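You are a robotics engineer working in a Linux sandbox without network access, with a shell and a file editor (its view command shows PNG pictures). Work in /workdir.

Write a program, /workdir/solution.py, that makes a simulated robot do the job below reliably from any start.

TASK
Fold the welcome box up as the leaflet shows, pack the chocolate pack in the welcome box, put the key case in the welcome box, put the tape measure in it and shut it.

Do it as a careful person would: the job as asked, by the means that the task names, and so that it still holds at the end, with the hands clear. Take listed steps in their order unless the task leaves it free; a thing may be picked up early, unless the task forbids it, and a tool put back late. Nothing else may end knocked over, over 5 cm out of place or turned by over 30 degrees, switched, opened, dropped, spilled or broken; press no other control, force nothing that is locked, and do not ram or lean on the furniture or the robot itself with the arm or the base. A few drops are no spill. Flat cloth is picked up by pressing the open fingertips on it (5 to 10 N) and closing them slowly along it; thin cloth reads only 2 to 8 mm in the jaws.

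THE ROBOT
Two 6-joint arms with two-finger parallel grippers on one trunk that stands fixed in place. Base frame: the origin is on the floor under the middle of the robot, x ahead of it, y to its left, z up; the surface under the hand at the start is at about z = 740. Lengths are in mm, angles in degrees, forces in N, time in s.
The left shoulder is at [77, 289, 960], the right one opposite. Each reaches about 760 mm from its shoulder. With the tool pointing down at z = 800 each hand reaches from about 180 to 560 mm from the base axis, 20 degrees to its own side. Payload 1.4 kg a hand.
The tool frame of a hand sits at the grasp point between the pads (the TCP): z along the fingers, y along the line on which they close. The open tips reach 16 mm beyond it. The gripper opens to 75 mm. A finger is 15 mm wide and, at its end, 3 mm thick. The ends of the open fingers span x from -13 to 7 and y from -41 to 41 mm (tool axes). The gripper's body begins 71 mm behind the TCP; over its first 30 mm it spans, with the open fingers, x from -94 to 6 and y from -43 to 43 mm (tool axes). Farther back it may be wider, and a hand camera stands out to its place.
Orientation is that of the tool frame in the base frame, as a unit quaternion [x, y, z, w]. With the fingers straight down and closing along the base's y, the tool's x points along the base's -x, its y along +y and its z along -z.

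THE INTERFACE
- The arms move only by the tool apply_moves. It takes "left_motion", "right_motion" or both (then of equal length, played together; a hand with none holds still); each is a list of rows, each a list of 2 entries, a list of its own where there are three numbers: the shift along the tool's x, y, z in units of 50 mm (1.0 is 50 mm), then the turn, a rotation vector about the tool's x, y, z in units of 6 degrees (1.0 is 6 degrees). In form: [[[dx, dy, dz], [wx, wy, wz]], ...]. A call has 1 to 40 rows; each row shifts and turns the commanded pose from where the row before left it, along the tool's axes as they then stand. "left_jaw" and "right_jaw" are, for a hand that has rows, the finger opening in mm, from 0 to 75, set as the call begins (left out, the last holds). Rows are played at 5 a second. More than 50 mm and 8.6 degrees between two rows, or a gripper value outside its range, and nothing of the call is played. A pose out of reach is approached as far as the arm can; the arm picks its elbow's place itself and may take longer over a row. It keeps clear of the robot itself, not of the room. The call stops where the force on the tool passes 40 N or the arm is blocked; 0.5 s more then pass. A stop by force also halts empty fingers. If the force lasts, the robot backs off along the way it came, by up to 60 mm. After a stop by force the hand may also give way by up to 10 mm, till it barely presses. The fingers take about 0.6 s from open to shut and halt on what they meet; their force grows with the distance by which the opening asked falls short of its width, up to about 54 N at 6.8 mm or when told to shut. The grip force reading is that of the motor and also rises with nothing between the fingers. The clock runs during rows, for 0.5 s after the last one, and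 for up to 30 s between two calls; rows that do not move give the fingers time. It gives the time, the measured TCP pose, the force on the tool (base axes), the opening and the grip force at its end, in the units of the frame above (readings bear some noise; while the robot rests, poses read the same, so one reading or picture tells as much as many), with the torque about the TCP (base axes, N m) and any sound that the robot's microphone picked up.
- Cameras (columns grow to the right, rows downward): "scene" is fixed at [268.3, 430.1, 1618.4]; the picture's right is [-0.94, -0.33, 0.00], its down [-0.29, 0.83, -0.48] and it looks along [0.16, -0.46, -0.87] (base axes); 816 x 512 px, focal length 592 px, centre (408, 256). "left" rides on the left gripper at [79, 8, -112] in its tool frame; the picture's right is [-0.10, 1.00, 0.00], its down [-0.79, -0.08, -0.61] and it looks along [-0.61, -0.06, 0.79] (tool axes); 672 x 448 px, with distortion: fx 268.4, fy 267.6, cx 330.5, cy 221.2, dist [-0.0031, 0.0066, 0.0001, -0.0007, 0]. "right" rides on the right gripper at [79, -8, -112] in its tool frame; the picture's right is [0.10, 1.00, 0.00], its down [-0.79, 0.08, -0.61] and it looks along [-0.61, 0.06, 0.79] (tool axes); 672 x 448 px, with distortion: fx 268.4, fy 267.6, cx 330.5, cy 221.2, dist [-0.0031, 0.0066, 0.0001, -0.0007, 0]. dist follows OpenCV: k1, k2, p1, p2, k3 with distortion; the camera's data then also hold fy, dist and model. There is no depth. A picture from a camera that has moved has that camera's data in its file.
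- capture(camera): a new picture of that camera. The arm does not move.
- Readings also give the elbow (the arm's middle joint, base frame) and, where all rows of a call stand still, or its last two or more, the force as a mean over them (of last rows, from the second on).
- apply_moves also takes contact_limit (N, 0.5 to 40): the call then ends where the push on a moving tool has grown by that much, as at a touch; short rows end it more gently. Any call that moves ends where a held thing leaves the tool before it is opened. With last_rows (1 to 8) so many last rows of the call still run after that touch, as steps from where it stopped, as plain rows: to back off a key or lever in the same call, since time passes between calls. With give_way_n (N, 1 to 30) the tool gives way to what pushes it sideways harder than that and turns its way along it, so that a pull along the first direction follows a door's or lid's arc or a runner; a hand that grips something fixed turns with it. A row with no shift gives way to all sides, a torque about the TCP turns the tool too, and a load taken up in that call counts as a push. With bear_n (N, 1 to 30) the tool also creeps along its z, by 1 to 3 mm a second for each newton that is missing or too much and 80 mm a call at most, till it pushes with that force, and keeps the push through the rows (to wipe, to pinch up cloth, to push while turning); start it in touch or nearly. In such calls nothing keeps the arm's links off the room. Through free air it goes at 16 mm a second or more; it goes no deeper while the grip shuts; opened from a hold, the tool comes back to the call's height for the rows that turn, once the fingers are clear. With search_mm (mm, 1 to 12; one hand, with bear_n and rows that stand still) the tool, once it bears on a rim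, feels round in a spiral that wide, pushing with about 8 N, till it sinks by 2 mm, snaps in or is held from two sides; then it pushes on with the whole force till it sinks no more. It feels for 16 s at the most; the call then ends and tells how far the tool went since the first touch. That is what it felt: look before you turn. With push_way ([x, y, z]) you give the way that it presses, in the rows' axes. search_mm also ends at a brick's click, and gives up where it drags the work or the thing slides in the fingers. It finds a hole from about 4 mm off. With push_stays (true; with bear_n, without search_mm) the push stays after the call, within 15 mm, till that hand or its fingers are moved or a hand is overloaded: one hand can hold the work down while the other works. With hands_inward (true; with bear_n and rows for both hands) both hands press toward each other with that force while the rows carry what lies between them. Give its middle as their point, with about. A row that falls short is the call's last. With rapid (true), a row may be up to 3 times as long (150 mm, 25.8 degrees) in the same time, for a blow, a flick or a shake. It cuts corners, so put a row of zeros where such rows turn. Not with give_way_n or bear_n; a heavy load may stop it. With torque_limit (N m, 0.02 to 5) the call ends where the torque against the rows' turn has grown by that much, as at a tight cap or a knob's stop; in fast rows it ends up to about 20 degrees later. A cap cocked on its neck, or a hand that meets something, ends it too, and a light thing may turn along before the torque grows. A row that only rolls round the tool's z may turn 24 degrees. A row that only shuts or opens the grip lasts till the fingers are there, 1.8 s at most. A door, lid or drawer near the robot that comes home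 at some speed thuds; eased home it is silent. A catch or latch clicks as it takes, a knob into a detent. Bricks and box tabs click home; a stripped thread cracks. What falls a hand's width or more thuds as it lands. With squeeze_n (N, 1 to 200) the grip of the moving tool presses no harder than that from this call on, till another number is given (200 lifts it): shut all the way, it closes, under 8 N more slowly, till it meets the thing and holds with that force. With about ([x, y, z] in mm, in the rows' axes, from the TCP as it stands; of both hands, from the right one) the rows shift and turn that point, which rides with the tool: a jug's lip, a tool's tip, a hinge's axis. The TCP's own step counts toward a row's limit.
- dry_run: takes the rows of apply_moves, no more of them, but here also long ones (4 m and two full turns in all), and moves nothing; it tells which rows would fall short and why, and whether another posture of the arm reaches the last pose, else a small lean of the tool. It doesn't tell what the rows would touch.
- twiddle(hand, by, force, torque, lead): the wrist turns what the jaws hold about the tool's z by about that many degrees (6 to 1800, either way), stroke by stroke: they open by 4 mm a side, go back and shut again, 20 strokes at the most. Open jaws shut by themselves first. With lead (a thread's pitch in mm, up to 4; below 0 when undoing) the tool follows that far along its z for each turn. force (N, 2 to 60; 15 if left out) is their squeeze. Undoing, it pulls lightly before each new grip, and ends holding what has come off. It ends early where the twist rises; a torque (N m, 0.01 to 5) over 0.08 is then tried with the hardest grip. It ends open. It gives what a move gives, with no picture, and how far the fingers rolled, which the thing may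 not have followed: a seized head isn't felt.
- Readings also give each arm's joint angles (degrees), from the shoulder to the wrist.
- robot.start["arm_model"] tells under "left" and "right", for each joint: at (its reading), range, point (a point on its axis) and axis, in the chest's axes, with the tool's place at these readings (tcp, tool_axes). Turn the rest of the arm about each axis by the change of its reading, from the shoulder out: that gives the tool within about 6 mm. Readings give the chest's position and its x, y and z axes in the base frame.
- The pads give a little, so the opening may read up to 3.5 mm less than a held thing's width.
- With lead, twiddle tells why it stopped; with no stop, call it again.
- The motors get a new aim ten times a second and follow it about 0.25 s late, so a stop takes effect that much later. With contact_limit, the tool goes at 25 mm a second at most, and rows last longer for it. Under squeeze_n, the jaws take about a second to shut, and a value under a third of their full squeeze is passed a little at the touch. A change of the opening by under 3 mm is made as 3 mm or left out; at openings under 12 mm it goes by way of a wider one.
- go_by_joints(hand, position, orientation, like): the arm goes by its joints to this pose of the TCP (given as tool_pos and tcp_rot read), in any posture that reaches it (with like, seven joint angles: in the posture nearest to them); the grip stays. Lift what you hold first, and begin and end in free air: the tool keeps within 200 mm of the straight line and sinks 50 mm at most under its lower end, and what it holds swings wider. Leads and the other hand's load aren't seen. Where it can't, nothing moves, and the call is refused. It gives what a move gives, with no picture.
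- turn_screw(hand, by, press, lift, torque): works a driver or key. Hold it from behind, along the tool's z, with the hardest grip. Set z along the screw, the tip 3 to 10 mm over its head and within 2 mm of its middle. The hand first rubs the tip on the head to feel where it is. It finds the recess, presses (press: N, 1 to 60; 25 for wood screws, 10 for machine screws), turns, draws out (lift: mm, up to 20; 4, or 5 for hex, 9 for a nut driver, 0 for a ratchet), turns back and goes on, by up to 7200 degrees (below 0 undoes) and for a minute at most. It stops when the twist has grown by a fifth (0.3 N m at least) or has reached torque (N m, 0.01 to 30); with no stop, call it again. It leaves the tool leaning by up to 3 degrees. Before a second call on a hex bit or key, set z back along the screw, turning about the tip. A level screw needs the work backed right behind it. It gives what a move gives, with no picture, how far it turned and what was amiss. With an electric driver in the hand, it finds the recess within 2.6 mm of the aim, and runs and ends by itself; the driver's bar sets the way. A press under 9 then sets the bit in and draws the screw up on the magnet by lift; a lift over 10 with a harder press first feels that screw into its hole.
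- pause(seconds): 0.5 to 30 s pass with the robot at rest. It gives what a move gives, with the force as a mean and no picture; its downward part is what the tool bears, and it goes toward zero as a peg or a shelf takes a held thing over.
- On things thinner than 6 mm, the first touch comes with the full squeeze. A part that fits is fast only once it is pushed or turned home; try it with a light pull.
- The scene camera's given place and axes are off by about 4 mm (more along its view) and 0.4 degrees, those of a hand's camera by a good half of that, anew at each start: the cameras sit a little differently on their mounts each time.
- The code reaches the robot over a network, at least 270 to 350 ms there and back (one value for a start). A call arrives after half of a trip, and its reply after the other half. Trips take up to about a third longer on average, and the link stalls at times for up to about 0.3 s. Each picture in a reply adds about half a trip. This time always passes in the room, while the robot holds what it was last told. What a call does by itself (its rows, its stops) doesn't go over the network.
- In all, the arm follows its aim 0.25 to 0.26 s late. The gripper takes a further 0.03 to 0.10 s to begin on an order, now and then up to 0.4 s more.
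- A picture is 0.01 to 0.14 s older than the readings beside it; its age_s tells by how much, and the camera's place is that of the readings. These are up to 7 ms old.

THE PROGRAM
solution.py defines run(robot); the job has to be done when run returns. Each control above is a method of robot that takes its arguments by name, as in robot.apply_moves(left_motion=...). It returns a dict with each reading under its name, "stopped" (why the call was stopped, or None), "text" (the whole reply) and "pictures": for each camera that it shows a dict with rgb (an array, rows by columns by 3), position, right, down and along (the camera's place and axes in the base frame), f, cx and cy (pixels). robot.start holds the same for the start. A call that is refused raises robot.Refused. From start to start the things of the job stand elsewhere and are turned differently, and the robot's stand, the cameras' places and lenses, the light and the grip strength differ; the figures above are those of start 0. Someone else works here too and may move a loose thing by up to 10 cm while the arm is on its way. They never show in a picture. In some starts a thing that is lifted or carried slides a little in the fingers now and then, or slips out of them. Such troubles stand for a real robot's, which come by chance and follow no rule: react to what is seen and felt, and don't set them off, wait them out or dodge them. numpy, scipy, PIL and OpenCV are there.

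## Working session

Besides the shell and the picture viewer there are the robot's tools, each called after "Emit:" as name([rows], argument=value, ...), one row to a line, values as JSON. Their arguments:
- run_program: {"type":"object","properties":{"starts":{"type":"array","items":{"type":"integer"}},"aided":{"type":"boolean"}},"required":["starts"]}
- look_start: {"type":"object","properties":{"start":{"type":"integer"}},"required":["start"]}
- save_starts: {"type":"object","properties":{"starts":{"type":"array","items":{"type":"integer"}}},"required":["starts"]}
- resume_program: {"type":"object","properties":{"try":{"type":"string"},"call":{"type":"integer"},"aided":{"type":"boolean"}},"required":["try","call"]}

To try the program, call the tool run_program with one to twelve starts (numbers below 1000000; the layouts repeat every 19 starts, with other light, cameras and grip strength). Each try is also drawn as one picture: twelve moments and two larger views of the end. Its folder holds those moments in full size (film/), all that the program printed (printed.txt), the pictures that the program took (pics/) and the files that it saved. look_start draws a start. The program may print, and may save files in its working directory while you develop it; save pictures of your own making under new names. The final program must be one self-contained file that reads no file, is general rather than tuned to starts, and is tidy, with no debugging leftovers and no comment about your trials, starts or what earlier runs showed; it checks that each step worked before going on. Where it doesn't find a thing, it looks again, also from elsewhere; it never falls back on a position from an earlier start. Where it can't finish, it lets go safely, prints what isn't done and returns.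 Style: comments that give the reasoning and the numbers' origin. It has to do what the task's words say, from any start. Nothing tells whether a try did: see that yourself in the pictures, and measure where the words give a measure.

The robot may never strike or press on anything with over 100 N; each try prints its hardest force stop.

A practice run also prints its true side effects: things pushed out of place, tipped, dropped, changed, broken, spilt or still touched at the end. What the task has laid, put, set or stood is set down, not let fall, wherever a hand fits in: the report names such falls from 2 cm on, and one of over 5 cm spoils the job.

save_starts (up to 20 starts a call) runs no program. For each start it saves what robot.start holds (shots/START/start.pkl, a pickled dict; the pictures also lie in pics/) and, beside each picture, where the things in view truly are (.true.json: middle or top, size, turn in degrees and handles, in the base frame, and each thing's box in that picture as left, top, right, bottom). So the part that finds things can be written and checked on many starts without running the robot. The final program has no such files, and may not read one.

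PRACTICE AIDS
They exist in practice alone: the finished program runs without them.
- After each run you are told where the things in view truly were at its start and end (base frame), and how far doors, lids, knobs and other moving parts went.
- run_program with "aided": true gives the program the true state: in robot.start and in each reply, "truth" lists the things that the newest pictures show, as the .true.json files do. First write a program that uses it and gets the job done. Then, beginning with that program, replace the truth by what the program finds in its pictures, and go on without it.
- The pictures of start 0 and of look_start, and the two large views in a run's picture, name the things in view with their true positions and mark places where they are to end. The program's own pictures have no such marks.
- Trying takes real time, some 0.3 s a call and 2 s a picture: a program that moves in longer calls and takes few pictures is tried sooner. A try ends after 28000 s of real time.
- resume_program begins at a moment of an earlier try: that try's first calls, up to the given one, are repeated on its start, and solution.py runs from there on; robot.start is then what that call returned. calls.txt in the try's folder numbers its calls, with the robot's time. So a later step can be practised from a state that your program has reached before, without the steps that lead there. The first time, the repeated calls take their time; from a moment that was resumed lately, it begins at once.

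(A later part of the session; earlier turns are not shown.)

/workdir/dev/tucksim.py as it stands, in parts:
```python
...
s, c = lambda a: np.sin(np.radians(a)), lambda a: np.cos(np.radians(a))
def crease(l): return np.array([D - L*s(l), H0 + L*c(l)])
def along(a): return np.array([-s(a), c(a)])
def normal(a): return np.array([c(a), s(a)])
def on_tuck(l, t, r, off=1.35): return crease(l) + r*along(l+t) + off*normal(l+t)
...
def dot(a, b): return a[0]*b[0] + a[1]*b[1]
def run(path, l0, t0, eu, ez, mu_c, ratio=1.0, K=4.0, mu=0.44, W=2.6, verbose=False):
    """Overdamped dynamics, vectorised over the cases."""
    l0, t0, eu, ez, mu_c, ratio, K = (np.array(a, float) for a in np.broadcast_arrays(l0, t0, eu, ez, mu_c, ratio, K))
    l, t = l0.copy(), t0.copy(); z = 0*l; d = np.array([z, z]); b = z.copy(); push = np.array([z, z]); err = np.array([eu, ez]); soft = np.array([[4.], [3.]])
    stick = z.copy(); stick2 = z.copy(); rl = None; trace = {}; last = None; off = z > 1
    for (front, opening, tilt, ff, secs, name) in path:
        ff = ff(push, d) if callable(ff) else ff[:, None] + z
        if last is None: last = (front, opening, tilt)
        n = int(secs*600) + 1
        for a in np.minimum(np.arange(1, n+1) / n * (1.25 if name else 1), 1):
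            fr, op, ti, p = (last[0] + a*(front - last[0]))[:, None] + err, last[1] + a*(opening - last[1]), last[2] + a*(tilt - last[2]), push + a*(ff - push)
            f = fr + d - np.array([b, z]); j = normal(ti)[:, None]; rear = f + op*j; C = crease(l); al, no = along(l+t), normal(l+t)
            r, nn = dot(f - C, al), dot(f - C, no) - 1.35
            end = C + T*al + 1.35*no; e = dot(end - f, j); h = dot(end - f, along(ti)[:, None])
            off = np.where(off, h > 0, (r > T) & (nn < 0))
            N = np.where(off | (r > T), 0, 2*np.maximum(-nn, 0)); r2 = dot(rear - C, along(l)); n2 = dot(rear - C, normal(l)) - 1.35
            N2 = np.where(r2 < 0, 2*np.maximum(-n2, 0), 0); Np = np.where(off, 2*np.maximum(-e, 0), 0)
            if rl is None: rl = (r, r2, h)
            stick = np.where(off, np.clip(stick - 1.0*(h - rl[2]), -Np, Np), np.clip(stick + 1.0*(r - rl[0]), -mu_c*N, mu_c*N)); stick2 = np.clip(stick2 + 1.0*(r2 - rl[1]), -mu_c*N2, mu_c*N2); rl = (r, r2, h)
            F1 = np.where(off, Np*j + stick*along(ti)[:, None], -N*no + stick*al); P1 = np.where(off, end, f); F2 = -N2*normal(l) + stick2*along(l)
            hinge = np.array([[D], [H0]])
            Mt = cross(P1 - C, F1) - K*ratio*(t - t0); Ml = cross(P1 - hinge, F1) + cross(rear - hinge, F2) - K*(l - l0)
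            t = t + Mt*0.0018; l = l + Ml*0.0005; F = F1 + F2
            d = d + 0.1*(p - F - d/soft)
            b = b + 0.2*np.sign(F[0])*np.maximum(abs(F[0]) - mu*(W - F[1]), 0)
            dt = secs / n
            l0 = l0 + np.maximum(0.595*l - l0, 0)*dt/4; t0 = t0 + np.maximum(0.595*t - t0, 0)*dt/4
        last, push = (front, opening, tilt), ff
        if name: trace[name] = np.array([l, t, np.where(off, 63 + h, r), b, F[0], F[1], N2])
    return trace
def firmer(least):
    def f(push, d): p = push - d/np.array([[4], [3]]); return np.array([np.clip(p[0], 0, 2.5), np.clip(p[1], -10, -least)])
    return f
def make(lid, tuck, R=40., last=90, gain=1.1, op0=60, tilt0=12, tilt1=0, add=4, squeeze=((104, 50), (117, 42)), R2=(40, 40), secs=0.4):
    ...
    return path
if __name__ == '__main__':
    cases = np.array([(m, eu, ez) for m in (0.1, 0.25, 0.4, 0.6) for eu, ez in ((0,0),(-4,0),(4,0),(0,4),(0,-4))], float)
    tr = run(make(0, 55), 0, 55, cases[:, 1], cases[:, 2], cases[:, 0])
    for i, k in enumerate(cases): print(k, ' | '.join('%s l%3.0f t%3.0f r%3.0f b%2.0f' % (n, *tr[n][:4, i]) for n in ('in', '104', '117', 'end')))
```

```bash
cd /workdir; which gcc cc g++ clang tcc; python3 -c "import numba" 2>&1; python3 - <<'EOF'
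import re
s=open('/workdir/dev/tucksim.py').read()
s=s.replace("def run(path, l0, t0, eu, ez, mu_c, ratio=1.0, K=4.0, mu=0.44, W=2.6, verbose=False):","def run(path, l0, t0, eu, ez, mu_c, ratio=1.0, creep=1.0, K=4.0, mu=0.44, W=2.6, rate=2500):")
s=s.replace("ff[:, None] + z","ff.reshape(2, -1) + z").replace("int(secs*600)","int(secs*rate)")
s=s.replace("(last[0] + a*(front - last[0]))[:, None] + err","(last[0] + a*(front - last[0])).reshape(2, -1) + err")
s=s.replace("j = normal(ti)[:, None]","j = normal(ti + z); up = along(ti + z)").replace("along(ti)[:, None]","up")
s=s.replace("0)*dt/4; t0","0)*dt/4*creep; t0").replace("0.595*t - t0, 0)*dt/4","0.595*t - t0, 0)*dt/4*creep")
s=s[:s.index("if __name__")]+'''if __name__ == '__main__':
    cases = np.array([(m, cr, eu, ez) for m in (0.0, 0.15) for cr in (0, 0.5) for eu, ez in ((0,0),(-3,0),(3,0),(0,3),(0,-3))], float)
    tr = run(make(0, 55), 0, 55, cases[:, 2], cases[:, 3], cases[:, 0], creep=cases[:, 1])
    for i, k in enumerate(cases): print(k, ' | '.join('%s l%3.0f t%3.0f r%3.0f b%2.0f' % (n, *tr[n][:4, i]) for n in ('in', '104', '117', 'end')))
'''
open('/workdir/dev/tucksim.py','w').write(s)
EOF
time python3 dev/tucksim.py
```

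```text
Traceback (most recent call last):
  File "<string>", line 1, in <module>
    import numba
ModuleNotFoundError: No module named 'numba'
[0. 0. 0. 0.] in l 36 t 92 r 45 b 0 | 104 l 45 t 95 r 38 b 2 | 117 l 52 t 85 r 31 b19 | end l 63 t 83 r 33 b19
[ 0.  0. -3.  0.] in l 37 t 89 r 45 b 0 | 104 l 46 t 93 r 38 b 0 | 117 l 52 t 85 r 31 b16 | end l 63 t 83 r 33 b16
[0. 0. 3. 0.] in l 35 t 93 r 44 b 0 | 104 l 44 t 98 r 40 b 3 | 117 l 52 t 85 r 31 b22 | end l 63 t 83 r 33 b22
[0. 0. 0. 3.] in l 37 t 87 r 40 b 0 | 104 l 43 t 95 r 39 b 0 | 117 l 50 t 87 r 32 b17 | end l 61 t 84 r 34 b18
[ 0.  0.  0. -3.] in l 35 t 94 r 48 b 0 | 104 l 47 t 94 r 37 b 4 | 117 l 55 t 84 r 30 b20 | end l 65 t 82 r 32 b20
[0.  0.5 0.  0. ] in l 41 t 85 r 34 b 0 | 104 l 49 t 86 r 36 b10 | 117 l 55 t 80 r 30 b23 | end l 66 t 77 r 32 b23
[ 0.   0.5 -3.   0. ] in l 41 t 85 r 37 b 0 | 104 l 49 t 86 r 36 b 6 | 117 l 55 t 80 r 30 b20 | end l 66 t 77 r 32 b20
[0.  0.5 3.  0. ] in l 43 t 83 r 29 b 0 | 104 l 50 t 85 r 35 b14 | 117 l 55 t 79 r 30 b26 | end l 66 t 77 r 32 b26
[0.  0.5 0.  3. ] in l 42 t 80 r 30 b 0 | 104 l 63 t 53 r -2 b 0 | 117 l 68 t 43 r-15 b 0 | end l 80 t 45 r-12 b 0
[ 0.   0.5  0.  -3. ] in l 40 t 89 r 39 b 0 | 104 l 52 t 85 r 34 b12 | 117 l 57 t 79 r 29 b24 | end l 68 t 75 r 31 b24
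[0.15 0.   0.   0.  ] in l 37 t 90 r 42 b 0 | 104 l 43 t 98 r 40 b 0 | 117 l 42 t111 r 40 b 0 | end l 63 t 86 r 33 b18
[ 0.15  0.   -3.    0.  ] in l 37 t 89 r 45 b 0 | 104 l 45 t 95 r 39 b 0 | 117 l 45 t106 r 37 b 0 | end l 63 t 86 r 33 b15
[0.15 0.   3.   0.  ] in l 37 t 91 r 39 b 0 | 104 l 45 t 96 r 39 b 6 | 117 l 44 t108 r 38 b 6 | end l 63 t 86 r 33 b21
[0.15 0.   0.   3.  ] in l 35 t 90 r 45 b 0 | 104 l 42 t 97 r 41 b 0 | 117 l 41 t109 r 40 b 0 | end l 61 t 87 r 34 b17
[ 0.15  0.    0.   -3.  ] in l 40 t 89 r 39 b 0 | 104 l 46 t 96 r 38 b 4 | 117 l 46 t107 r 37 b 4 | end l 65 t 84 r 32 b19
[0.15 0.5  0.   0.  ] in l 38 t 89 r 42 b 0 | 104 l 46 t 95 r 38 b 4 | 117 l 54 t 82 r 31 b22 | end l 66 t 77 r 32 b23
[ 0.15  0.5  -3.    0.  ] in l 37 t 89 r 45 b 0 | 104 l 46 t 94 r 38 b 0 | 117 l 54 t 82 r 31 b19 | end l 66 t 77 r 32 b20
[0.15 0.5  3.   0.  ] in l 38 t 90 r 39 b 0 | 104 l 47 t 92 r 38 b 9 | 117 l 54 t 82 r 31 b25 | end l 66 t 77 r 32 b26
[0.15 0.5  0.   3.  ] in l 35 t 90 r 45 b 0 | 104 l 43 t 96 r 40 b 1 | 117 l 52 t 84 r 32 b20 | end l 64 t 78 r 33 b22
[ 0.15  0.5   0.   -3.  ] in l 40 t 89 r 39 b 0 | 104 l 49 t 91 r 36 b 8 | 117 l 56 t 80 r 30 b23 | end l 68 t 75 r 31 b24which: no gcc in (/usr/local/sbin:/usr/local/bin:/usr/sbin:/usr/bin:/sbin:/bin)
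which: no cc in (/usr/local/sbin:/usr/local/bin:/usr/sbin:/usr/bin:/sbin:/bin)
which: no g++ in (/usr/local/sbin:/usr/local/bin:/usr/sbin:/usr/bin:/sbin:/bin)
which: no clang in (/usr/local/sbin:/usr/local/bin:/usr/sbin:/usr/bin:/sbin:/bin)
which: no tcc in (/usr/local/sbin:/usr/local/bin:/usr/sbin:/usr/bin:/sbin:/bin)

real	0m2.265s
user	0m2.348s
sys	0m0.008s
```

```bash
cd /workdir; cat > dev/tuckopt.py <<'EOF'
import sys; sys.path.insert(0, '/workdir/dev')
from tucksim import *
TS = (55, 62, 70, 80, 92, 105, 117, 117, 117)
def station(l, t, r1, r2, tmin, t0=55, l0=0, offset=1.35):
    f = on_tuck(l, t, r1, offset); rear = crease(l) - r2*along(l) + 1.35*normal(l); dlt = rear - f
    tilt = np.maximum(np.degrees(np.arctan2(dlt[1], dlt[0])), tmin)
    op = np.clip(dot(dlt, normal(l)) / c(tilt - l), 20, 74)
    N1 = 4*(t - t0)/r1; N2 = np.maximum(0, (4*(l - l0) - N1*(r1 + L*c(t)))/(L - r2))
    return f, op, tilt, -N1*normal(l+t) - N2*normal(l)
def make2(P, tmin=-12, fb=True):
    # P: lids at TS[1:7], r1 entry, r1 squeeze, r2
    z = 0*P[0]; lids = [z, *P[:6], (P[5] + 56)/2, z + 56]; r1 = [P[6]]*5 + [(P[6] + P[7])/2] + [P[7]]*3
    f, op, ti, _ = station(z, 55 + z, P[6], P[8], tmin); path = [(f + 20*normal(55 + z), op, ti, np.zeros(2), 0, '')]
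    for i, (l, t, r) in enumerate(zip(lids, TS, r1)):
        f, op, ti, ff = station(l, t + z, r, P[8], tmin)
        if i < 5: op = P[9] + z
        path.append((f, op, ti, firmer(3) if fb and i > 6 else ff, 0.4 if i < 5 else 1.3, ['', '', '', '', 'in', '105', '117', 'mid', 'end'][i]))
    return path
rs = np.random.RandomState(0)
cases = np.array([(m, cr, eu, ez, l0, t0) for m, cr in ((0, 0.2), (0, 1), (0.25, 0.6)) for (eu, ez) in ((-4,0),(4,0),(0,4),(0,-4),(-3,-3),(3,3),(3,-3),(-3,3)) for l0, t0 in [(rs.uniform(-2, 4), rs.uniform(53, 57))]], float)
def evaluate(Ps, cases=cases, rate=1500, **kw):
    n = len(cases); P = np.repeat(np.array(Ps, float), n, 0).T; k = np.tile(cases, (len(Ps), 1)).T
    tr = run(make2(P, **kw), k[4], k[5], k[2], k[3], k[0], creep=k[1], rate=rate)
    l, t, r, b = tr['end'][:4]
    cost = np.clip(116 - t, 0, 25) + np.clip(t - 128, 0, 25) + 0.3*np.minimum(abs(b), 20) + 0.7*np.clip(np.max([tr[x][2] for x in tr], 0) - 59, 0, 20) + 0.3*np.clip(abs(l - 56) - 5, 0, 20)
    return cost.reshape(-1, n), tr
if __name__ == '__main__':
    mean = np.array([14, 24, 31, 34, 36, 40, 50, 50, 35, 60.]); sd = np.array([4, 4, 4, 4, 4, 4, 4, 4, 7, 5.])
    for g in range(14):
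        Ps = mean + sd*rs.randn(40, len(mean)); Ps[0] = mean; Ps[:, 9] = np.minimum(Ps[:, 9], 74)
        cost, tr = evaluate(Ps); sc = cost.mean(1); best = np.argsort(sc)[:8]
        print(g, np.round(mean), round(sc[0], 1), round(sc[best[0]], 1), flush=True)
        mean, sd = Ps[best].mean(0), 0.6*sd + 0.45*Ps[best].std(0)
    cost, tr = evaluate([mean], rate=2500)
    for i, k in enumerate(cases): print(np.round(k, 1), ' | '.join('%s l%3.0f t%3.0f r%3.0f b%2.0f' % (n, *tr[n][:4, i]) for n in ('in', '105', '117', 'end')))
    for f, op, ti, ff, *_ in make2(mean[:, None], fb=False): print(np.round(f.ravel()), np.round(op), np.round(ti), np.round(ff.ravel(), 1))
EOF
time python3 dev/tuckopt.py
```

```text
0 [14. 24. 31. 34. 36. 40. 50. 50. 35. 60.] 32.3 23.1
1 [13. 26. 29. 33. 36. 41. 50. 48. 45. 64.] 25.5 20.9
2 [12. 27. 29. 32. 36. 39. 52. 45. 45. 67.] 22.9 21.1
3 [ 9. 28. 30. 33. 35. 41. 52. 44. 48. 69.] 22.1 18.7
4 [10. 28. 30. 32. 33. 38. 52. 44. 51. 72.] 20.9 16.2
5 [ 8. 28. 29. 33. 33. 39. 54. 45. 53. 73.] 17.6 13.6
6 [ 9. 28. 29. 32. 33. 37. 54. 47. 55. 74.] 15.9 14.0
7 [ 9. 28. 28. 32. 33. 39. 56. 46. 56. 73.] 16.0 13.9
8 [ 3. 27. 26. 33. 33. 35. 55. 46. 57. 73.] 15.3 12.7
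9 [-2. 28. 27. 32. 33. 38. 56. 47. 58. 74.] 14.7 13.1
10 [-8. 27. 28. 31. 33. 36. 56. 48. 60. 73.] 14.0 12.6
11 [-9. 27. 28. 31. 35. 35. 55. 48. 63. 73.] 13.0 12.3
12 [-15.  26.  29.  31.  38.  38.  55.  48.  64.  73.] 12.6 11.4
13 [-13.  27.  29.  31.  37.  38.  55.  49.  65.  73.] 12.6 11.8
[ 0.   0.2 -4.   0.   1.3 55.9] in l 37 t 84 r 47 b 0 | 105 l 42 t 97 r 47 b 0 | 117 l 45 t107 r 42 b 0 | end l 58 t109 r 47 b 0
[ 0.   0.2  4.   0.   1.6 55.2] in l 40 t 82 r 35 b 0 | 105 l 39 t101 r 50 b 5 | 117 l 42 t112 r 47 b 5 | end l 55 t112 r 50 b 5
[ 0.   0.2  0.   4.   0.5 55.6] in l 36 t 83 r 43 b 0 | 105 l 36 t102 r 53 b 0 | 117 l 38 t112 r 49 b 0 | end l 51 t114 r 54 b 0
[ 0.   0.2  0.  -4.   0.6 56.6] in l 37 t 89 r 47 b 0 | 105 l 40 t105 r 51 b 0 | 117 l 41 t117 r 51 b 0 | end l 58 t114 r 49 b 0
[ 0.   0.2 -3.  -3.   3.8 54.5] in l 41 t 81 r 40 b 0 | 105 l 45 t 96 r 43 b 1 | 117 l 60 t 79 r 26 b17 | end l 69 t 80 r 33 b19
[ 0.   0.2  3.   3.   2.8 55.1] in l 40 t 79 r 33 b 0 | 105 l 44 t 90 r 44 b12 | 117 l 53 t 87 r 32 b19 | end l 64 t 85 r 38 b23
[ 0.   0.2  3.  -3.   1.4 56.7] in l 37 t 89 r 44 b 0 | 105 l 36 t109 r 55 b 0 | 117 l 36 t121 r 56 b 0 | end l 54 t118 r 54 b 0
[ 0.   0.2 -3.   3.  -1.6 53.3] in l 37 t 81 r 45 b 0 | 105 l 39 t 98 r 49 b 0 | 117 l 42 t107 r 45 b 0 | end l 54 t110 r 50 b 0
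[ 0.   1.  -4.   0.  -1.9 56.3] in l 37 t 84 r 47 b 0 | 105 l 43 t 96 r 45 b 0 | 117 l 59 t 79 r 27 b17 | end l 70 t 77 r 33 b20
[ 0.   1.   4.   0.   2.7 56.5] in l 41 t 81 r 33 b 0 | 105 l 49 t 85 r 38 b16 | 117 l 60 t 76 r 26 b27 | end l 70 t 76 r 33 b28
[ 0.   1.   0.   4.   3.9 56.2] in l 40 t 78 r 36 b 0 | 105 l 62 t 56 r -1 b 0 | 117 l 71 t 41 r-19 b 0 | end l 85 t 46 r-13 b 0
[ 0.   1.   0.  -4.   0.8 56.1] in l 39 t 86 r 42 b 0 | 105 l 46 t 96 r 42 b 4 | 117 l 63 t 75 r 23 b23 | end l 73 t 75 r 30 b24
[ 0.   1.  -3.  -3.  -1.3 55.6] in l 39 t 85 r 45 b 0 | 105 l 46 t 94 r 42 b 2 | 117 l 62 t 75 r 24 b20 | end l 72 t 75 r 31 b21
[ 0.   1.   3.   3.  -1.1 56.8] in l 36 t 85 r 41 b 0 | 105 l 39 t 99 r 49 b 5 | 117 l 55 t 84 r 31 b21 | end l 67 t 80 r 35 b26
[ 0.   1.   3.  -3.   1.1 54.7] in l 43 t 80 r 31 b 0 | 105 l 68 t 46 r-10 b 0 | 117 l 76 t 35 r-25 b 0 | end l 90 t 41 r-18 b 0
[ 0.   1.  -3.   3.  -0.4 56.1] in l 23 t 96 r 65 b 0 | 105 l 28 t109 r 66 b 0 | 117 l 28 t121 r 66 b 0 | end l 45 t117 r 65 b 0
[ 0.2  0.6 -4.   0.   0.7 55.3] in l 36 t 84 r 48 b 0 | 105 l 40 t 98 r 49 b 0 | 117 l 41 t110 r 48 b 0 | end l 57 t110 r 48 b 0
[ 0.2  0.6  4.   0.  -1.9 55.5] in l 32 t 92 r 52 b 0 | 105 l 38 t104 r 52 b 2 | 117 l 38 t115 r 52 b 2 | end l 55 t115 r 52 b 3
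[ 0.2  0.6  0.   4.   1.7 55.5] in l 32 t 87 r 52 b 0 | 105 l 36 t101 r 52 b 0 | 117 l 36 t113 r 52 b 0 | end l 52 t113 r 52 b 0
[ 0.2  0.6  0.  -4.   3.7 55.7] in l 36 t 89 r 48 b 0 | 105 l 41 t103 r 49 b 0 | 117 l 42 t115 r 49 b 0 | end l 58 t115 r 49 b 0
[ 0.2  0.6 -3.  -3.   0.2 54.7] in l 37 t 86 r 48 b 0 | 105 l 41 t 99 r 48 b 0 | 117 l 42 t112 r 47 b 0 | end l 59 t111 r 47 b 0
[ 0.2  0.6  3.   3.   2.2 53.2] in l 32 t 88 r 50 b 0 | 105 l 38 t 99 r 50 b 4 | 117 l 38 t111 r 50 b 4 | end l 54 t111 r 50 b 5
[ 0.2  0.6  3.  -3.   2.  55.7] in l 35 t 91 r 48 b 0 | 105 l 41 t102 r 48 b 3 | 117 l 42 t114 r 48 b 3 | end l 58 t114 r 48 b 3
[ 0.2  0.6 -3.   3.  -0.7 53.5] in l 34 t 84 r 50 b 0 | 105 l 38 t 98 r 50 b 0 | 117 l 38 t110 r 50 b 0 | end l 55 t110 r 50 b 0
[ 27. 232.] [46.] [-12.] [0. 0.]
[ 15. 216.] [73.] [-12.] [ 0. -0.]
[ 49. 218.] [73.] [-12.] [-0.3 -0.4]
[-48. 165.] [73.] [-12.] [ 0.  -1.2]
[-48. 153.] [73.] [-12.] [ 0.6 -1.7]
[-47. 137.] [73.] [-12.] [ 1.5 -2.2]
[-42. 120.] [74.] [-9.] [ 2.  -3.2]
[-34. 114.] [63.] [-5.] [ 1.9 -4.3]
[-39. 100.] [63.] [3.] [ 2.1 -4.5]
[-42.  85.] [63.] [11.] [ 2.3 -4.7]
real	0m58.638s
user	0m58.698s
sys	0m0.012s
```

```bash
cd /workdir; cat > dev/tuckopt2.py <<'EOF'
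import sys; sys.path.insert(0, '/workdir/dev')
from tucksim import *
# front tip u, z, opening, tilt, push u, push z
BASE = np.array([[14, 216, 70, 0, 0, 0], [-25, 190, 70, 0, 0, -0.8], [-42, 160, 70, -5, 0.6, -1.6], [-44, 135, 68, -5, 1.4, -2.0], [-38, 120, 62, 0, 1.6, -2.2], [-33, 110, 54, 3, 1.7, -2.6], [-38, 96, 54, 8, 1.7, -3], [-42, 82, 54, 14, 1.7, -3.2]], float)
SECS = (0.4, 0.5, 0.5, 0.5, 0.4, 0.4, 0.4, 0.4); NAMES = ('', '', 'a', 'in', 'b', 'sq', 'mid', 'end')
def make3(P):
    P = P.reshape(len(BASE), 6, -1); path = [(P[0, :2] + 20*normal(55)[:, None], P[0, 2], P[0, 3], np.zeros(2), 0, '')]
    return path + [(p[:2], np.minimum(p[2], 74), np.maximum(p[3], -14), p[4:], t, n) for p, t, n in zip(P, SECS, NAMES)]
rs = np.random.RandomState(0)
def draw(): return np.array([(m, cr, eu, ez, l0, t0, k) for m, cr in ((0, 0.2), (0, 1), (0.25, 0.6)) for (eu, ez) in ((-4,0),(4,0),(0,4),(0,-4),(-3,-3),(3,3),(3,-3),(-3,3)) for l0, t0, k in [(rs.uniform(-2, 4), rs.uniform(53, 57), rs.uniform(3.3, 4.7))]], float)
def evaluate(Ps, cases, rate=2000, mu=0.44):
    n = len(cases); P = np.repeat(np.array(Ps, float), n, 0).T; k = np.tile(cases, (len(Ps), 1)).T
    tr = run(make3(P), k[4], k[5], k[2], k[3], k[0], creep=k[1], K=k[6], rate=rate, mu=mu)
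    l, t, r, b = tr['end'][:4]
    cost = np.clip(114 - t, 0, 30) + np.clip(t - 124, 0, 30) + 0.2*np.minimum(abs(b), 20) + 0.5*np.clip(abs(l - 56) - 5, 0, 30) + 0.3*np.clip(112 - tr['mid'][1], 0, 30)
    return cost.reshape(-1, n), tr
if __name__ == '__main__':
    mu = float(sys.argv[1]); mean = BASE.ravel().copy(); sd = np.tile([4, 4, 4, 5, 0.15, 0.15], len(BASE)).astype(float)
    for g in range(30):
        Ps = mean + sd*rs.randn(60, len(mean)); Ps[0] = mean
        cost, tr = evaluate(Ps, draw(), mu=mu); sc = cost.mean(1); best = np.argsort(sc)[:12]
        if g % 3 == 0: print(g, round(sc[0], 1), round(sc[best[0]], 1), flush=True)
        mean, sd = Ps[best].mean(0), 0.7*sd + 0.3*Ps[best].std(0)
    cases = draw(); cost, tr = evaluate([mean], cases, 3000, mu)
    for i, k in enumerate(cases[::2]): print(np.round(k[:4], 1), ' | '.join('l%3.0f t%3.0f r%3.0f b%2.0f' % tuple(tr[n][:4, 2*i]) for n in ('a', 'in', 'sq', 'end')))
    print(cost.mean(), cost.max()); print(np.round(mean.reshape(-1, 6), 1).tolist())
EOF
(python3 dev/tuckopt2.py 0.44 > /tmp/o1.txt &  python3 dev/tuckopt2.py 1.0 > /tmp/o2.txt; wait); cat /tmp/o1.txt /tmp/o2.txt
```

```text
0 32.0 17.8
3 18.4 14.3
6 10.6 9.1
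9 7.1 6.0
12 3.8 2.6
15 2.8 1.9
18 1.5 1.0
21 0.6 0.3
24 0.4 0.3
27 0.3 0.1
[ 0.   0.2 -4.   0. ] l 35 t 36 r 73 b 0 | l 21 t 96 r 73 b 0 | l 27 t123 r 73 b 0 | l 54 t116 r 74 b 0
[0.  0.2 0.  4. ] l 29 t 40 r 75 b-4 | l 18 t 95 r 76 b-4 | l 23 t121 r 76 b-4 | l 51 t117 r 77 b-4
[ 0.   0.2 -3.  -3. ] l 34 t 34 r 76 b 0 | l 21 t 96 r 77 b 0 | l 26 t122 r 77 b 0 | l 54 t115 r 77 b 0
[ 0.   0.2  3.  -3. ] l 32 t 35 r 79 b 0 | l 18 t100 r 79 b 0 | l 24 t125 r 79 b 0 | l 53 t119 r 80 b 0
[ 0.  1. -4.  0.] l 34 t 38 r 72 b 0 | l 22 t 94 r 73 b 0 | l 28 t121 r 72 b 0 | l 55 t115 r 73 b 0
[0. 1. 0. 4.] l 32 t 39 r 71 b 0 | l 20 t 96 r 72 b 0 | l 26 t122 r 72 b 0 | l 54 t118 r 73 b 0
[ 0.  1. -3. -3.] l 34 t 36 r 73 b 0 | l 22 t 97 r 74 b 0 | l 28 t123 r 74 b 0 | l 55 t116 r 75 b 0
[ 0.  1.  3. -3.] l 31 t 37 r 78 b 0 | l 18 t 98 r 79 b 0 | l 24 t123 r 79 b 0 | l 53 t118 r 80 b 0
[ 0.2  0.6 -4.   0. ] l 34 t 39 r 71 b 0 | l 22 t 92 r 72 b 0 | l 27 t119 r 71 b 0 | l 56 t119 r 73 b 0
[0.2 0.6 0.  4. ] l 31 t 45 r 69 b 0 | l 21 t 92 r 71 b 0 | l 26 t118 r 70 b 0 | l 55 t118 r 72 b 0
[ 0.2  0.6 -3.  -3. ] l 33 t 40 r 72 b 0 | l 22 t 95 r 73 b 0 | l 27 t120 r 72 b 0 | l 57 t120 r 74 b 0
[ 0.2  0.6  3.  -3. ] l 31 t 38 r 78 b 0 | l 18 t 98 r 78 b 0 | l 24 t123 r 78 b 0 | l 55 t122 r 79 b 0
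1.2916857197340905 29.42723328973203
[[22.6, 206.4, 71.5, 6.2, 0.1, -0.1], [-40.0, 193.1, 75.5, -17.5, -0.0, -0.9], [-60.0, 169.1, 59.8, -15.7, 0.7, -1.7], [-41.0, 135.3, 70.0, -3.2, 1.4, -2.0], [-36.7, 116.7, 62.9, 0.5, 1.8, -2.2], [-32.2, 106.0, 57.6, 4.3, 1.7, -2.7], [-35.2, 96.3, 57.0, 7.9, 1.7, -2.9], [-41.2, 65.2, 58.1, 37.3, 1.9, -3.4]]
0 18.9 5.8
3 8.1 1.7
6 0.8 0.5
9 0.4 0.2
12 0.2 0.1
15 0.1 0.1
18 0.1 0.0
21 0.0 0.0
24 0.0 0.0
27 0.0 0.0
[ 0.   0.2 -4.   0. ] l 29 t 71 r 57 b 0 | l 37 t 88 r 55 b 0 | l 42 t113 r 50 b 0 | l 55 t119 r 65 b 0
[0.  0.2 0.  4. ] l 26 t 72 r 58 b 0 | l 35 t 88 r 54 b 0 | l 37 t114 r 53 b 0 | l 52 t118 r 66 b 0
[ 0.   0.2 -3.  -3. ] l 31 t 70 r 53 b 0 | l 42 t 84 r 48 b 0 | l 45 t111 r 48 b 0 | l 55 t119 r 65 b 0
[ 0.   0.2  3.  -3. ] l 31 t 72 r 47 b 0 | l 40 t 91 r 47 b 0 | l 38 t124 r 58 b 0 | l 56 t123 r 66 b 0
[ 0.  1. -4.  0.] l 29 t 69 r 56 b 0 | l 42 t 81 r 45 b 0 | l 45 t107 r 46 b 0 | l 54 t117 r 65 b 0
[0. 1. 0. 4.] l 28 t 69 r 54 b 0 | l 42 t 80 r 39 b 0 | l 39 t116 r 52 b 0 | l 53 t120 r 65 b 0
[ 0.  1. -3. -3.] l 30 t 71 r 54 b 0 | l 42 t 84 r 47 b 0 | l 46 t110 r 47 b 0 | l 56 t119 r 65 b 0
[ 0.  1.  3. -3.] l 30 t 71 r 48 b 0 | l 42 t 86 r 42 b 0 | l 40 t119 r 54 b 0 | l 56 t121 r 66 b 0
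[ 0.2  0.6 -4.   0. ] l 30 t 68 r 54 b 0 | l 38 t 87 r 53 b 0 | l 41 t117 r 53 b 0 | l 59 t116 r 58 b 0
[0.2 0.6 0.  4. ] l 29 t 68 r 52 b 0 | l 36 t 86 r 52 b 0 | l 39 t114 r 52 b 0 | l 55 t118 r 62 b 0
[ 0.2  0.6 -3.  -3. ] l 30 t 71 r 53 b 0 | l 39 t 89 r 53 b 0 | l 42 t118 r 53 b 0 | l 59 t119 r 60 b 0
[ 0.2  0.6  3.  -3. ] l 31 t 72 r 47 b 0 | l 40 t 91 r 47 b 0 | l 43 t120 r 52 b 0 | l 57 t124 r 66 b 0
0.04118072133459485 0.9883050661731403
[[13.9, 213.6, 76.6, 7.4, -0.0, 0.0], [-19.3, 186.7, 71.0, -4.2, -0.0, -0.7], [-50.0, 162.3, 68.8, -8.8, 0.7, -1.5], [-50.6, 129.0, 68.1, 3.0, 1.4, -2.0], [-40.9, 108.9, 69.2, -0.5, 1.9, -2.2], [-29.9, 105.6, 54.8, 9.0, 1.7, -2.4], [-21.5, 92.4, 63.8, -4.8, 1.6, -3.0], [-36.9, 71.4, 65.0, 22.1, 1.8, -3.2]]
```

```bash
cd /workdir; cat > dev/tuckopt3.py <<'EOF'
import sys; sys.path.insert(0, '/workdir/dev')
from tucksim import *
L0, T0 = float(sys.argv[2]), float(sys.argv[3])
TS = np.r_[np.linspace(T0, 96, 5), 108, 119, 119, 119]
def make2(P, l0, t0):
    # P: lids at TS[1:7] (first four relative to l0), r entry, r squeeze, r2, opening on entry, tilt first, tilt last of entry
    z = 0*P[0]; lids = [l0, *(P[:4] + l0), P[4], P[5], (P[5] + 56)/2, z + 56]; r1 = [P[6]]*5 + [(P[6] + P[7])/2] + [P[7]]*3; path = []
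    for i, (l, t, r) in enumerate(zip(lids, TS, r1)):
        f = on_tuck(l, t + z, r); N1 = 4*(t - T0)/r; ff = -N1*normal(l + t)
        if i < 5: op, ti = np.minimum(P[9], 74), np.maximum(P[10] + (P[11] - P[10])*i/4, -12)
        else:
            d = crease(l) - P[8]*along(l) + 1.35*normal(l) - f; op, ti = np.hypot(*d), np.degrees(np.arctan2(d[1], d[0]))
            ff = ff - np.maximum(0, (4*(l - L0 - 10) - N1*(r + L*c(t)))/(L - P[8]))*normal(l)
        if i == 0: path.append((f + 20*normal(l + t), op, ti, np.zeros(2), 0, ''))
        path.append((f, op, ti, firmer(3) if i > 6 else ff, 0.4 if i < 5 else 1.3, ['', '', 'a', '', 'in', 'b', 'sq', 'mid', 'end'][i]))
    return path
rs = np.random.RandomState(0)
def draw(): return np.array([(m, cr, eu, ez, l0, t0, k, ra) for m, cr in ((0, 0.2), (0, 0.8), (0.2, 0.6)) for (eu, ez) in ((-4,0),(4,0),(0,4),(0,-4),(-3,-3),(3,3),(3,-3),(-3,3)) for l0, t0, k, ra in [(L0 + rs.uniform(-4, 4), T0 + rs.uniform(-3, 3), rs.uniform(3.5, 5), rs.uniform(0.8, 1.05))]], float)
def evaluate(Ps, cases, rate=1500, mu=0.44):
    n = len(cases); P = np.repeat(np.array(Ps, float), n, 0).T; k = np.tile(cases, (len(Ps), 1)).T
    tr = run(make2(P, k[4], k[5]), k[4], k[5], k[2], k[3], k[0], ratio=k[7], creep=k[1], K=k[6], rate=rate, mu=mu)
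    l, t, r, b = tr['end'][:4]
    cost = np.clip(114 - t, 0, 30) + np.clip(t - 126, 0, 30) + 0.2*np.minimum(abs(b), 20) + 0.5*np.clip(abs(l - 56) - 5, 0, 30) + 1.5*np.clip(r - 60, 0, 10)
    return cost.reshape(-1, n), tr
if __name__ == '__main__':
    mu = float(sys.argv[1]); mean = np.array([12, 20, 25, 26, 28, 32, 48, 46, 42, 62, 5, -3.]); mean[:4] *= (96 - T0)/31; sd = np.array([3, 3, 3, 3, 4, 4, 3, 3, 6, 5, 6, 5.])
    for g in range(16):
        Ps = mean + sd*rs.randn(48, len(mean)); Ps[0] = mean
        cost, tr = evaluate(Ps, draw(), mu=mu); sc = cost.mean(1); best = np.argsort(sc)[:10]
        if g % 3 == 0: print(g, round(sc[0], 1), round(sc[best[0]], 1), flush=True)
        mean, sd = Ps[best].mean(0), 0.7*sd + 0.3*Ps[best].std(0)
    cases = draw(); cost, tr = evaluate([mean], cases, 3000, mu)
    for i, k in enumerate(cases[::2]): print(np.round(k[:4], 1), ' | '.join('l%3.0f t%3.0f r%3.0f b%2.0f' % tuple(tr[n][:4, 2*i]) for n in ('a', 'in', 'sq', 'end')))
    print(cost.mean(), cost.max(), np.round(mean))
    for f, op, ti, ff, *_ in make2(mean[:, None], np.array([L0]), T0)[:8]: print(np.round(f.ravel()), np.round(op), np.round(ti), np.round(ff.ravel(), 1))
EOF
(python3 dev/tuckopt3.py 0.40 -10 65 > /tmp/o1.txt &  python3 dev/tuckopt3.py 0.40 -18 70 > /tmp/o2.txt; wait); cat /tmp/o1.txt /tmp/o2.txt
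```

```text
0 4.4 3.2
3 1.9 1.3
6 1.8 1.3
9 0.8 0.7
12 1.2 0.8
15 0.9 0.6
[ 0.   0.2 -4.   0. ] l  7 t 81 r 56 b 0 | l 17 t 93 r 50 b-2 | l 27 t116 r 51 b-2 | l 55 t112 r 50 b-2
[0.  0.2 0.  4. ] l 11 t 76 r 50 b 0 | l 19 t 93 r 49 b 0 | l 24 t118 r 53 b 0 | l 51 t116 r 53 b 0
[ 0.   0.2 -3.  -3. ] l  5 t 81 r 51 b 0 | l 14 t 95 r 51 b-0 | l 27 t117 r 51 b-0 | l 58 t111 r 47 b-0
[ 0.   0.2  3.  -3. ] l  9 t 83 r 47 b 0 | l 16 t101 r 51 b 0 | l 21 t127 r 61 b 0 | l 54 t119 r 54 b 0
[ 0.   0.8 -4.   0. ] l 11 t 80 r 55 b 0 | l 21 t 93 r 49 b-1 | l 30 t114 r 48 b-1 | l 57 t112 r 48 b-1
[0.  0.8 0.  4. ] l  7 t 74 r 49 b 0 | l 20 t 84 r 38 b 0 | l 28 t110 r 47 b 0 | l 56 t107 r 47 b 8
[ 0.   0.8 -3.  -3. ] l 11 t 79 r 48 b 0 | l 20 t 93 r 48 b 0 | l 33 t112 r 45 b 0 | l 66 t 96 r 38 b13
[ 0.   0.8  3.  -3. ] l  8 t 81 r 45 b 0 | l 14 t 99 r 51 b 0 | l 24 t122 r 56 b 0 | l 55 t118 r 52 b 0
[ 0.2  0.6 -4.   0. ] l 11 t 79 r 53 b 0 | l 21 t 92 r 49 b-0 | l 29 t115 r 49 b-0 | l 57 t113 r 49 b-0
[0.2 0.6 0.  4. ] l  8 t 80 r 56 b 0 | l 17 t 92 r 50 b-1 | l 25 t114 r 50 b-1 | l 54 t113 r 51 b 3
[ 0.2  0.6 -3.  -3. ] l  8 t 78 r 48 b 0 | l 17 t 92 r 48 b 0 | l 30 t113 r 48 b 0 | l 59 t112 r 48 b 0
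[ 0.2  0.6  3.  -3. ] l 10 t 80 r 46 b 0 | l 19 t 96 r 46 b 0 | l 31 t116 r 47 b 2 | l 59 t114 r 47 b 6
2.0134014449429496 22.89525840722113 [11. 17. 25. 25. 22. 28. 51. 49. 57. 53.  4.  1.]
[ 49. 229.] [53.] [4.] [0. 0.]
[ 38. 212.] [53.] [4.] [-0. -0.]
[  9. 199.] [53.] [4.] [-0.2 -0.6]
[ -5. 187.] [53.] [3.] [-0.1 -1.2]
[-21. 169.] [53.] [2.] [ 0.4 -1.8]
[-19. 162.] [53.] [1.] [ 0.9 -2.3]
[-22. 145.] [65.] [-19.] [ 1.6 -2.9]
[-22. 130.] [56.] [-10.] [ 1.5 -3.6]
0 1.5 1.0
3 0.7 0.7
6 0.7 0.6
9 0.6 0.4
12 0.6 0.5
15 0.6 0.5
[ 0.   0.2 -4.   0. ] l -3 t 84 r 52 b 0 | l  5 t 95 r 46 b-4 | l 24 t118 r 56 b-4 | l 54 t115 r 54 b-4
[0.  0.2 0.  4. ] l -0 t 79 r 48 b 0 | l  8 t 92 r 46 b-0 | l 24 t118 r 55 b-0 | l 53 t116 r 55 b-0
[ 0.   0.2 -3.  -3. ] l -6 t 85 r 47 b 0 | l  2 t 97 r 46 b-2 | l 25 t120 r 56 b-2 | l 57 t114 r 53 b-2
[ 0.   0.2  3.  -3. ] l -3 t 86 r 44 b 0 | l  4 t101 r 47 b-1 | l 21 t126 r 62 b-1 | l 54 t120 r 57 b-1
[ 0.   0.8 -4.   0. ] l  0 t 83 r 51 b 0 | l  9 t 94 r 46 b-3 | l 27 t116 r 53 b-3 | l 56 t114 r 53 b-3
[0.  0.8 0.  4. ] l -4 t 78 r 46 b 0 | l  7 t 86 r 39 b 0 | l 26 t112 r 51 b 0 | l 55 t112 r 52 b 3
[ 0.   0.8 -3.  -3. ] l  0 t 83 r 44 b 0 | l  8 t 95 r 46 b 0 | l 31 t114 r 50 b 0 | l 60 t111 r 50 b 1
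[ 0.   0.8  3.  -3. ] l -3 t 84 r 42 b 0 | l  3 t 99 r 46 b 0 | l 24 t122 r 57 b 0 | l 56 t119 r 55 b 0
[ 0.2  0.6 -4.   0. ] l  1 t 82 r 49 b 0 | l 10 t 93 r 46 b-1 | l 31 t113 r 49 b-1 | l 58 t113 r 51 b-1
[0.2 0.6 0.  4. ] l -3 t 82 r 53 b 0 | l  6 t 93 r 46 b-3 | l 25 t114 r 52 b-3 | l 53 t117 r 55 b-0
[ 0.2  0.6 -3.  -3. ] l -2 t 81 r 43 b 0 | l  6 t 93 r 43 b 0 | l 32 t111 r 48 b 0 | l 61 t110 r 49 b 4
[ 0.2  0.6  3.  -3. ] l -1 t 83 r 42 b 0 | l  7 t 96 r 42 b 0 | l 28 t119 r 53 b 0 | l 57 t119 r 54 b 2
0.7500527672874862 5.154014679372056 [10. 14. 20. 22. 20. 27. 47. 52. 47. 47.  5.  2.]
[ 71. 224.] [47.] [5.] [0. 0.]
[ 58. 208.] [47.] [5.] [-0. -0.]
[ 32. 201.] [47.] [4.] [-0.2 -0.5]
[ 21. 193.] [47.] [3.] [-0.2 -1.1]
[  9. 184.] [47.] [3.] [ 0.  -1.7]
[  5. 176.] [47.] [2.] [ 0.4 -2.2]
[-20. 147.] [59.] [-14.] [ 0.9 -2.8]
[-22. 129.] [53.] [1.] [ 1.1 -3.1]
```

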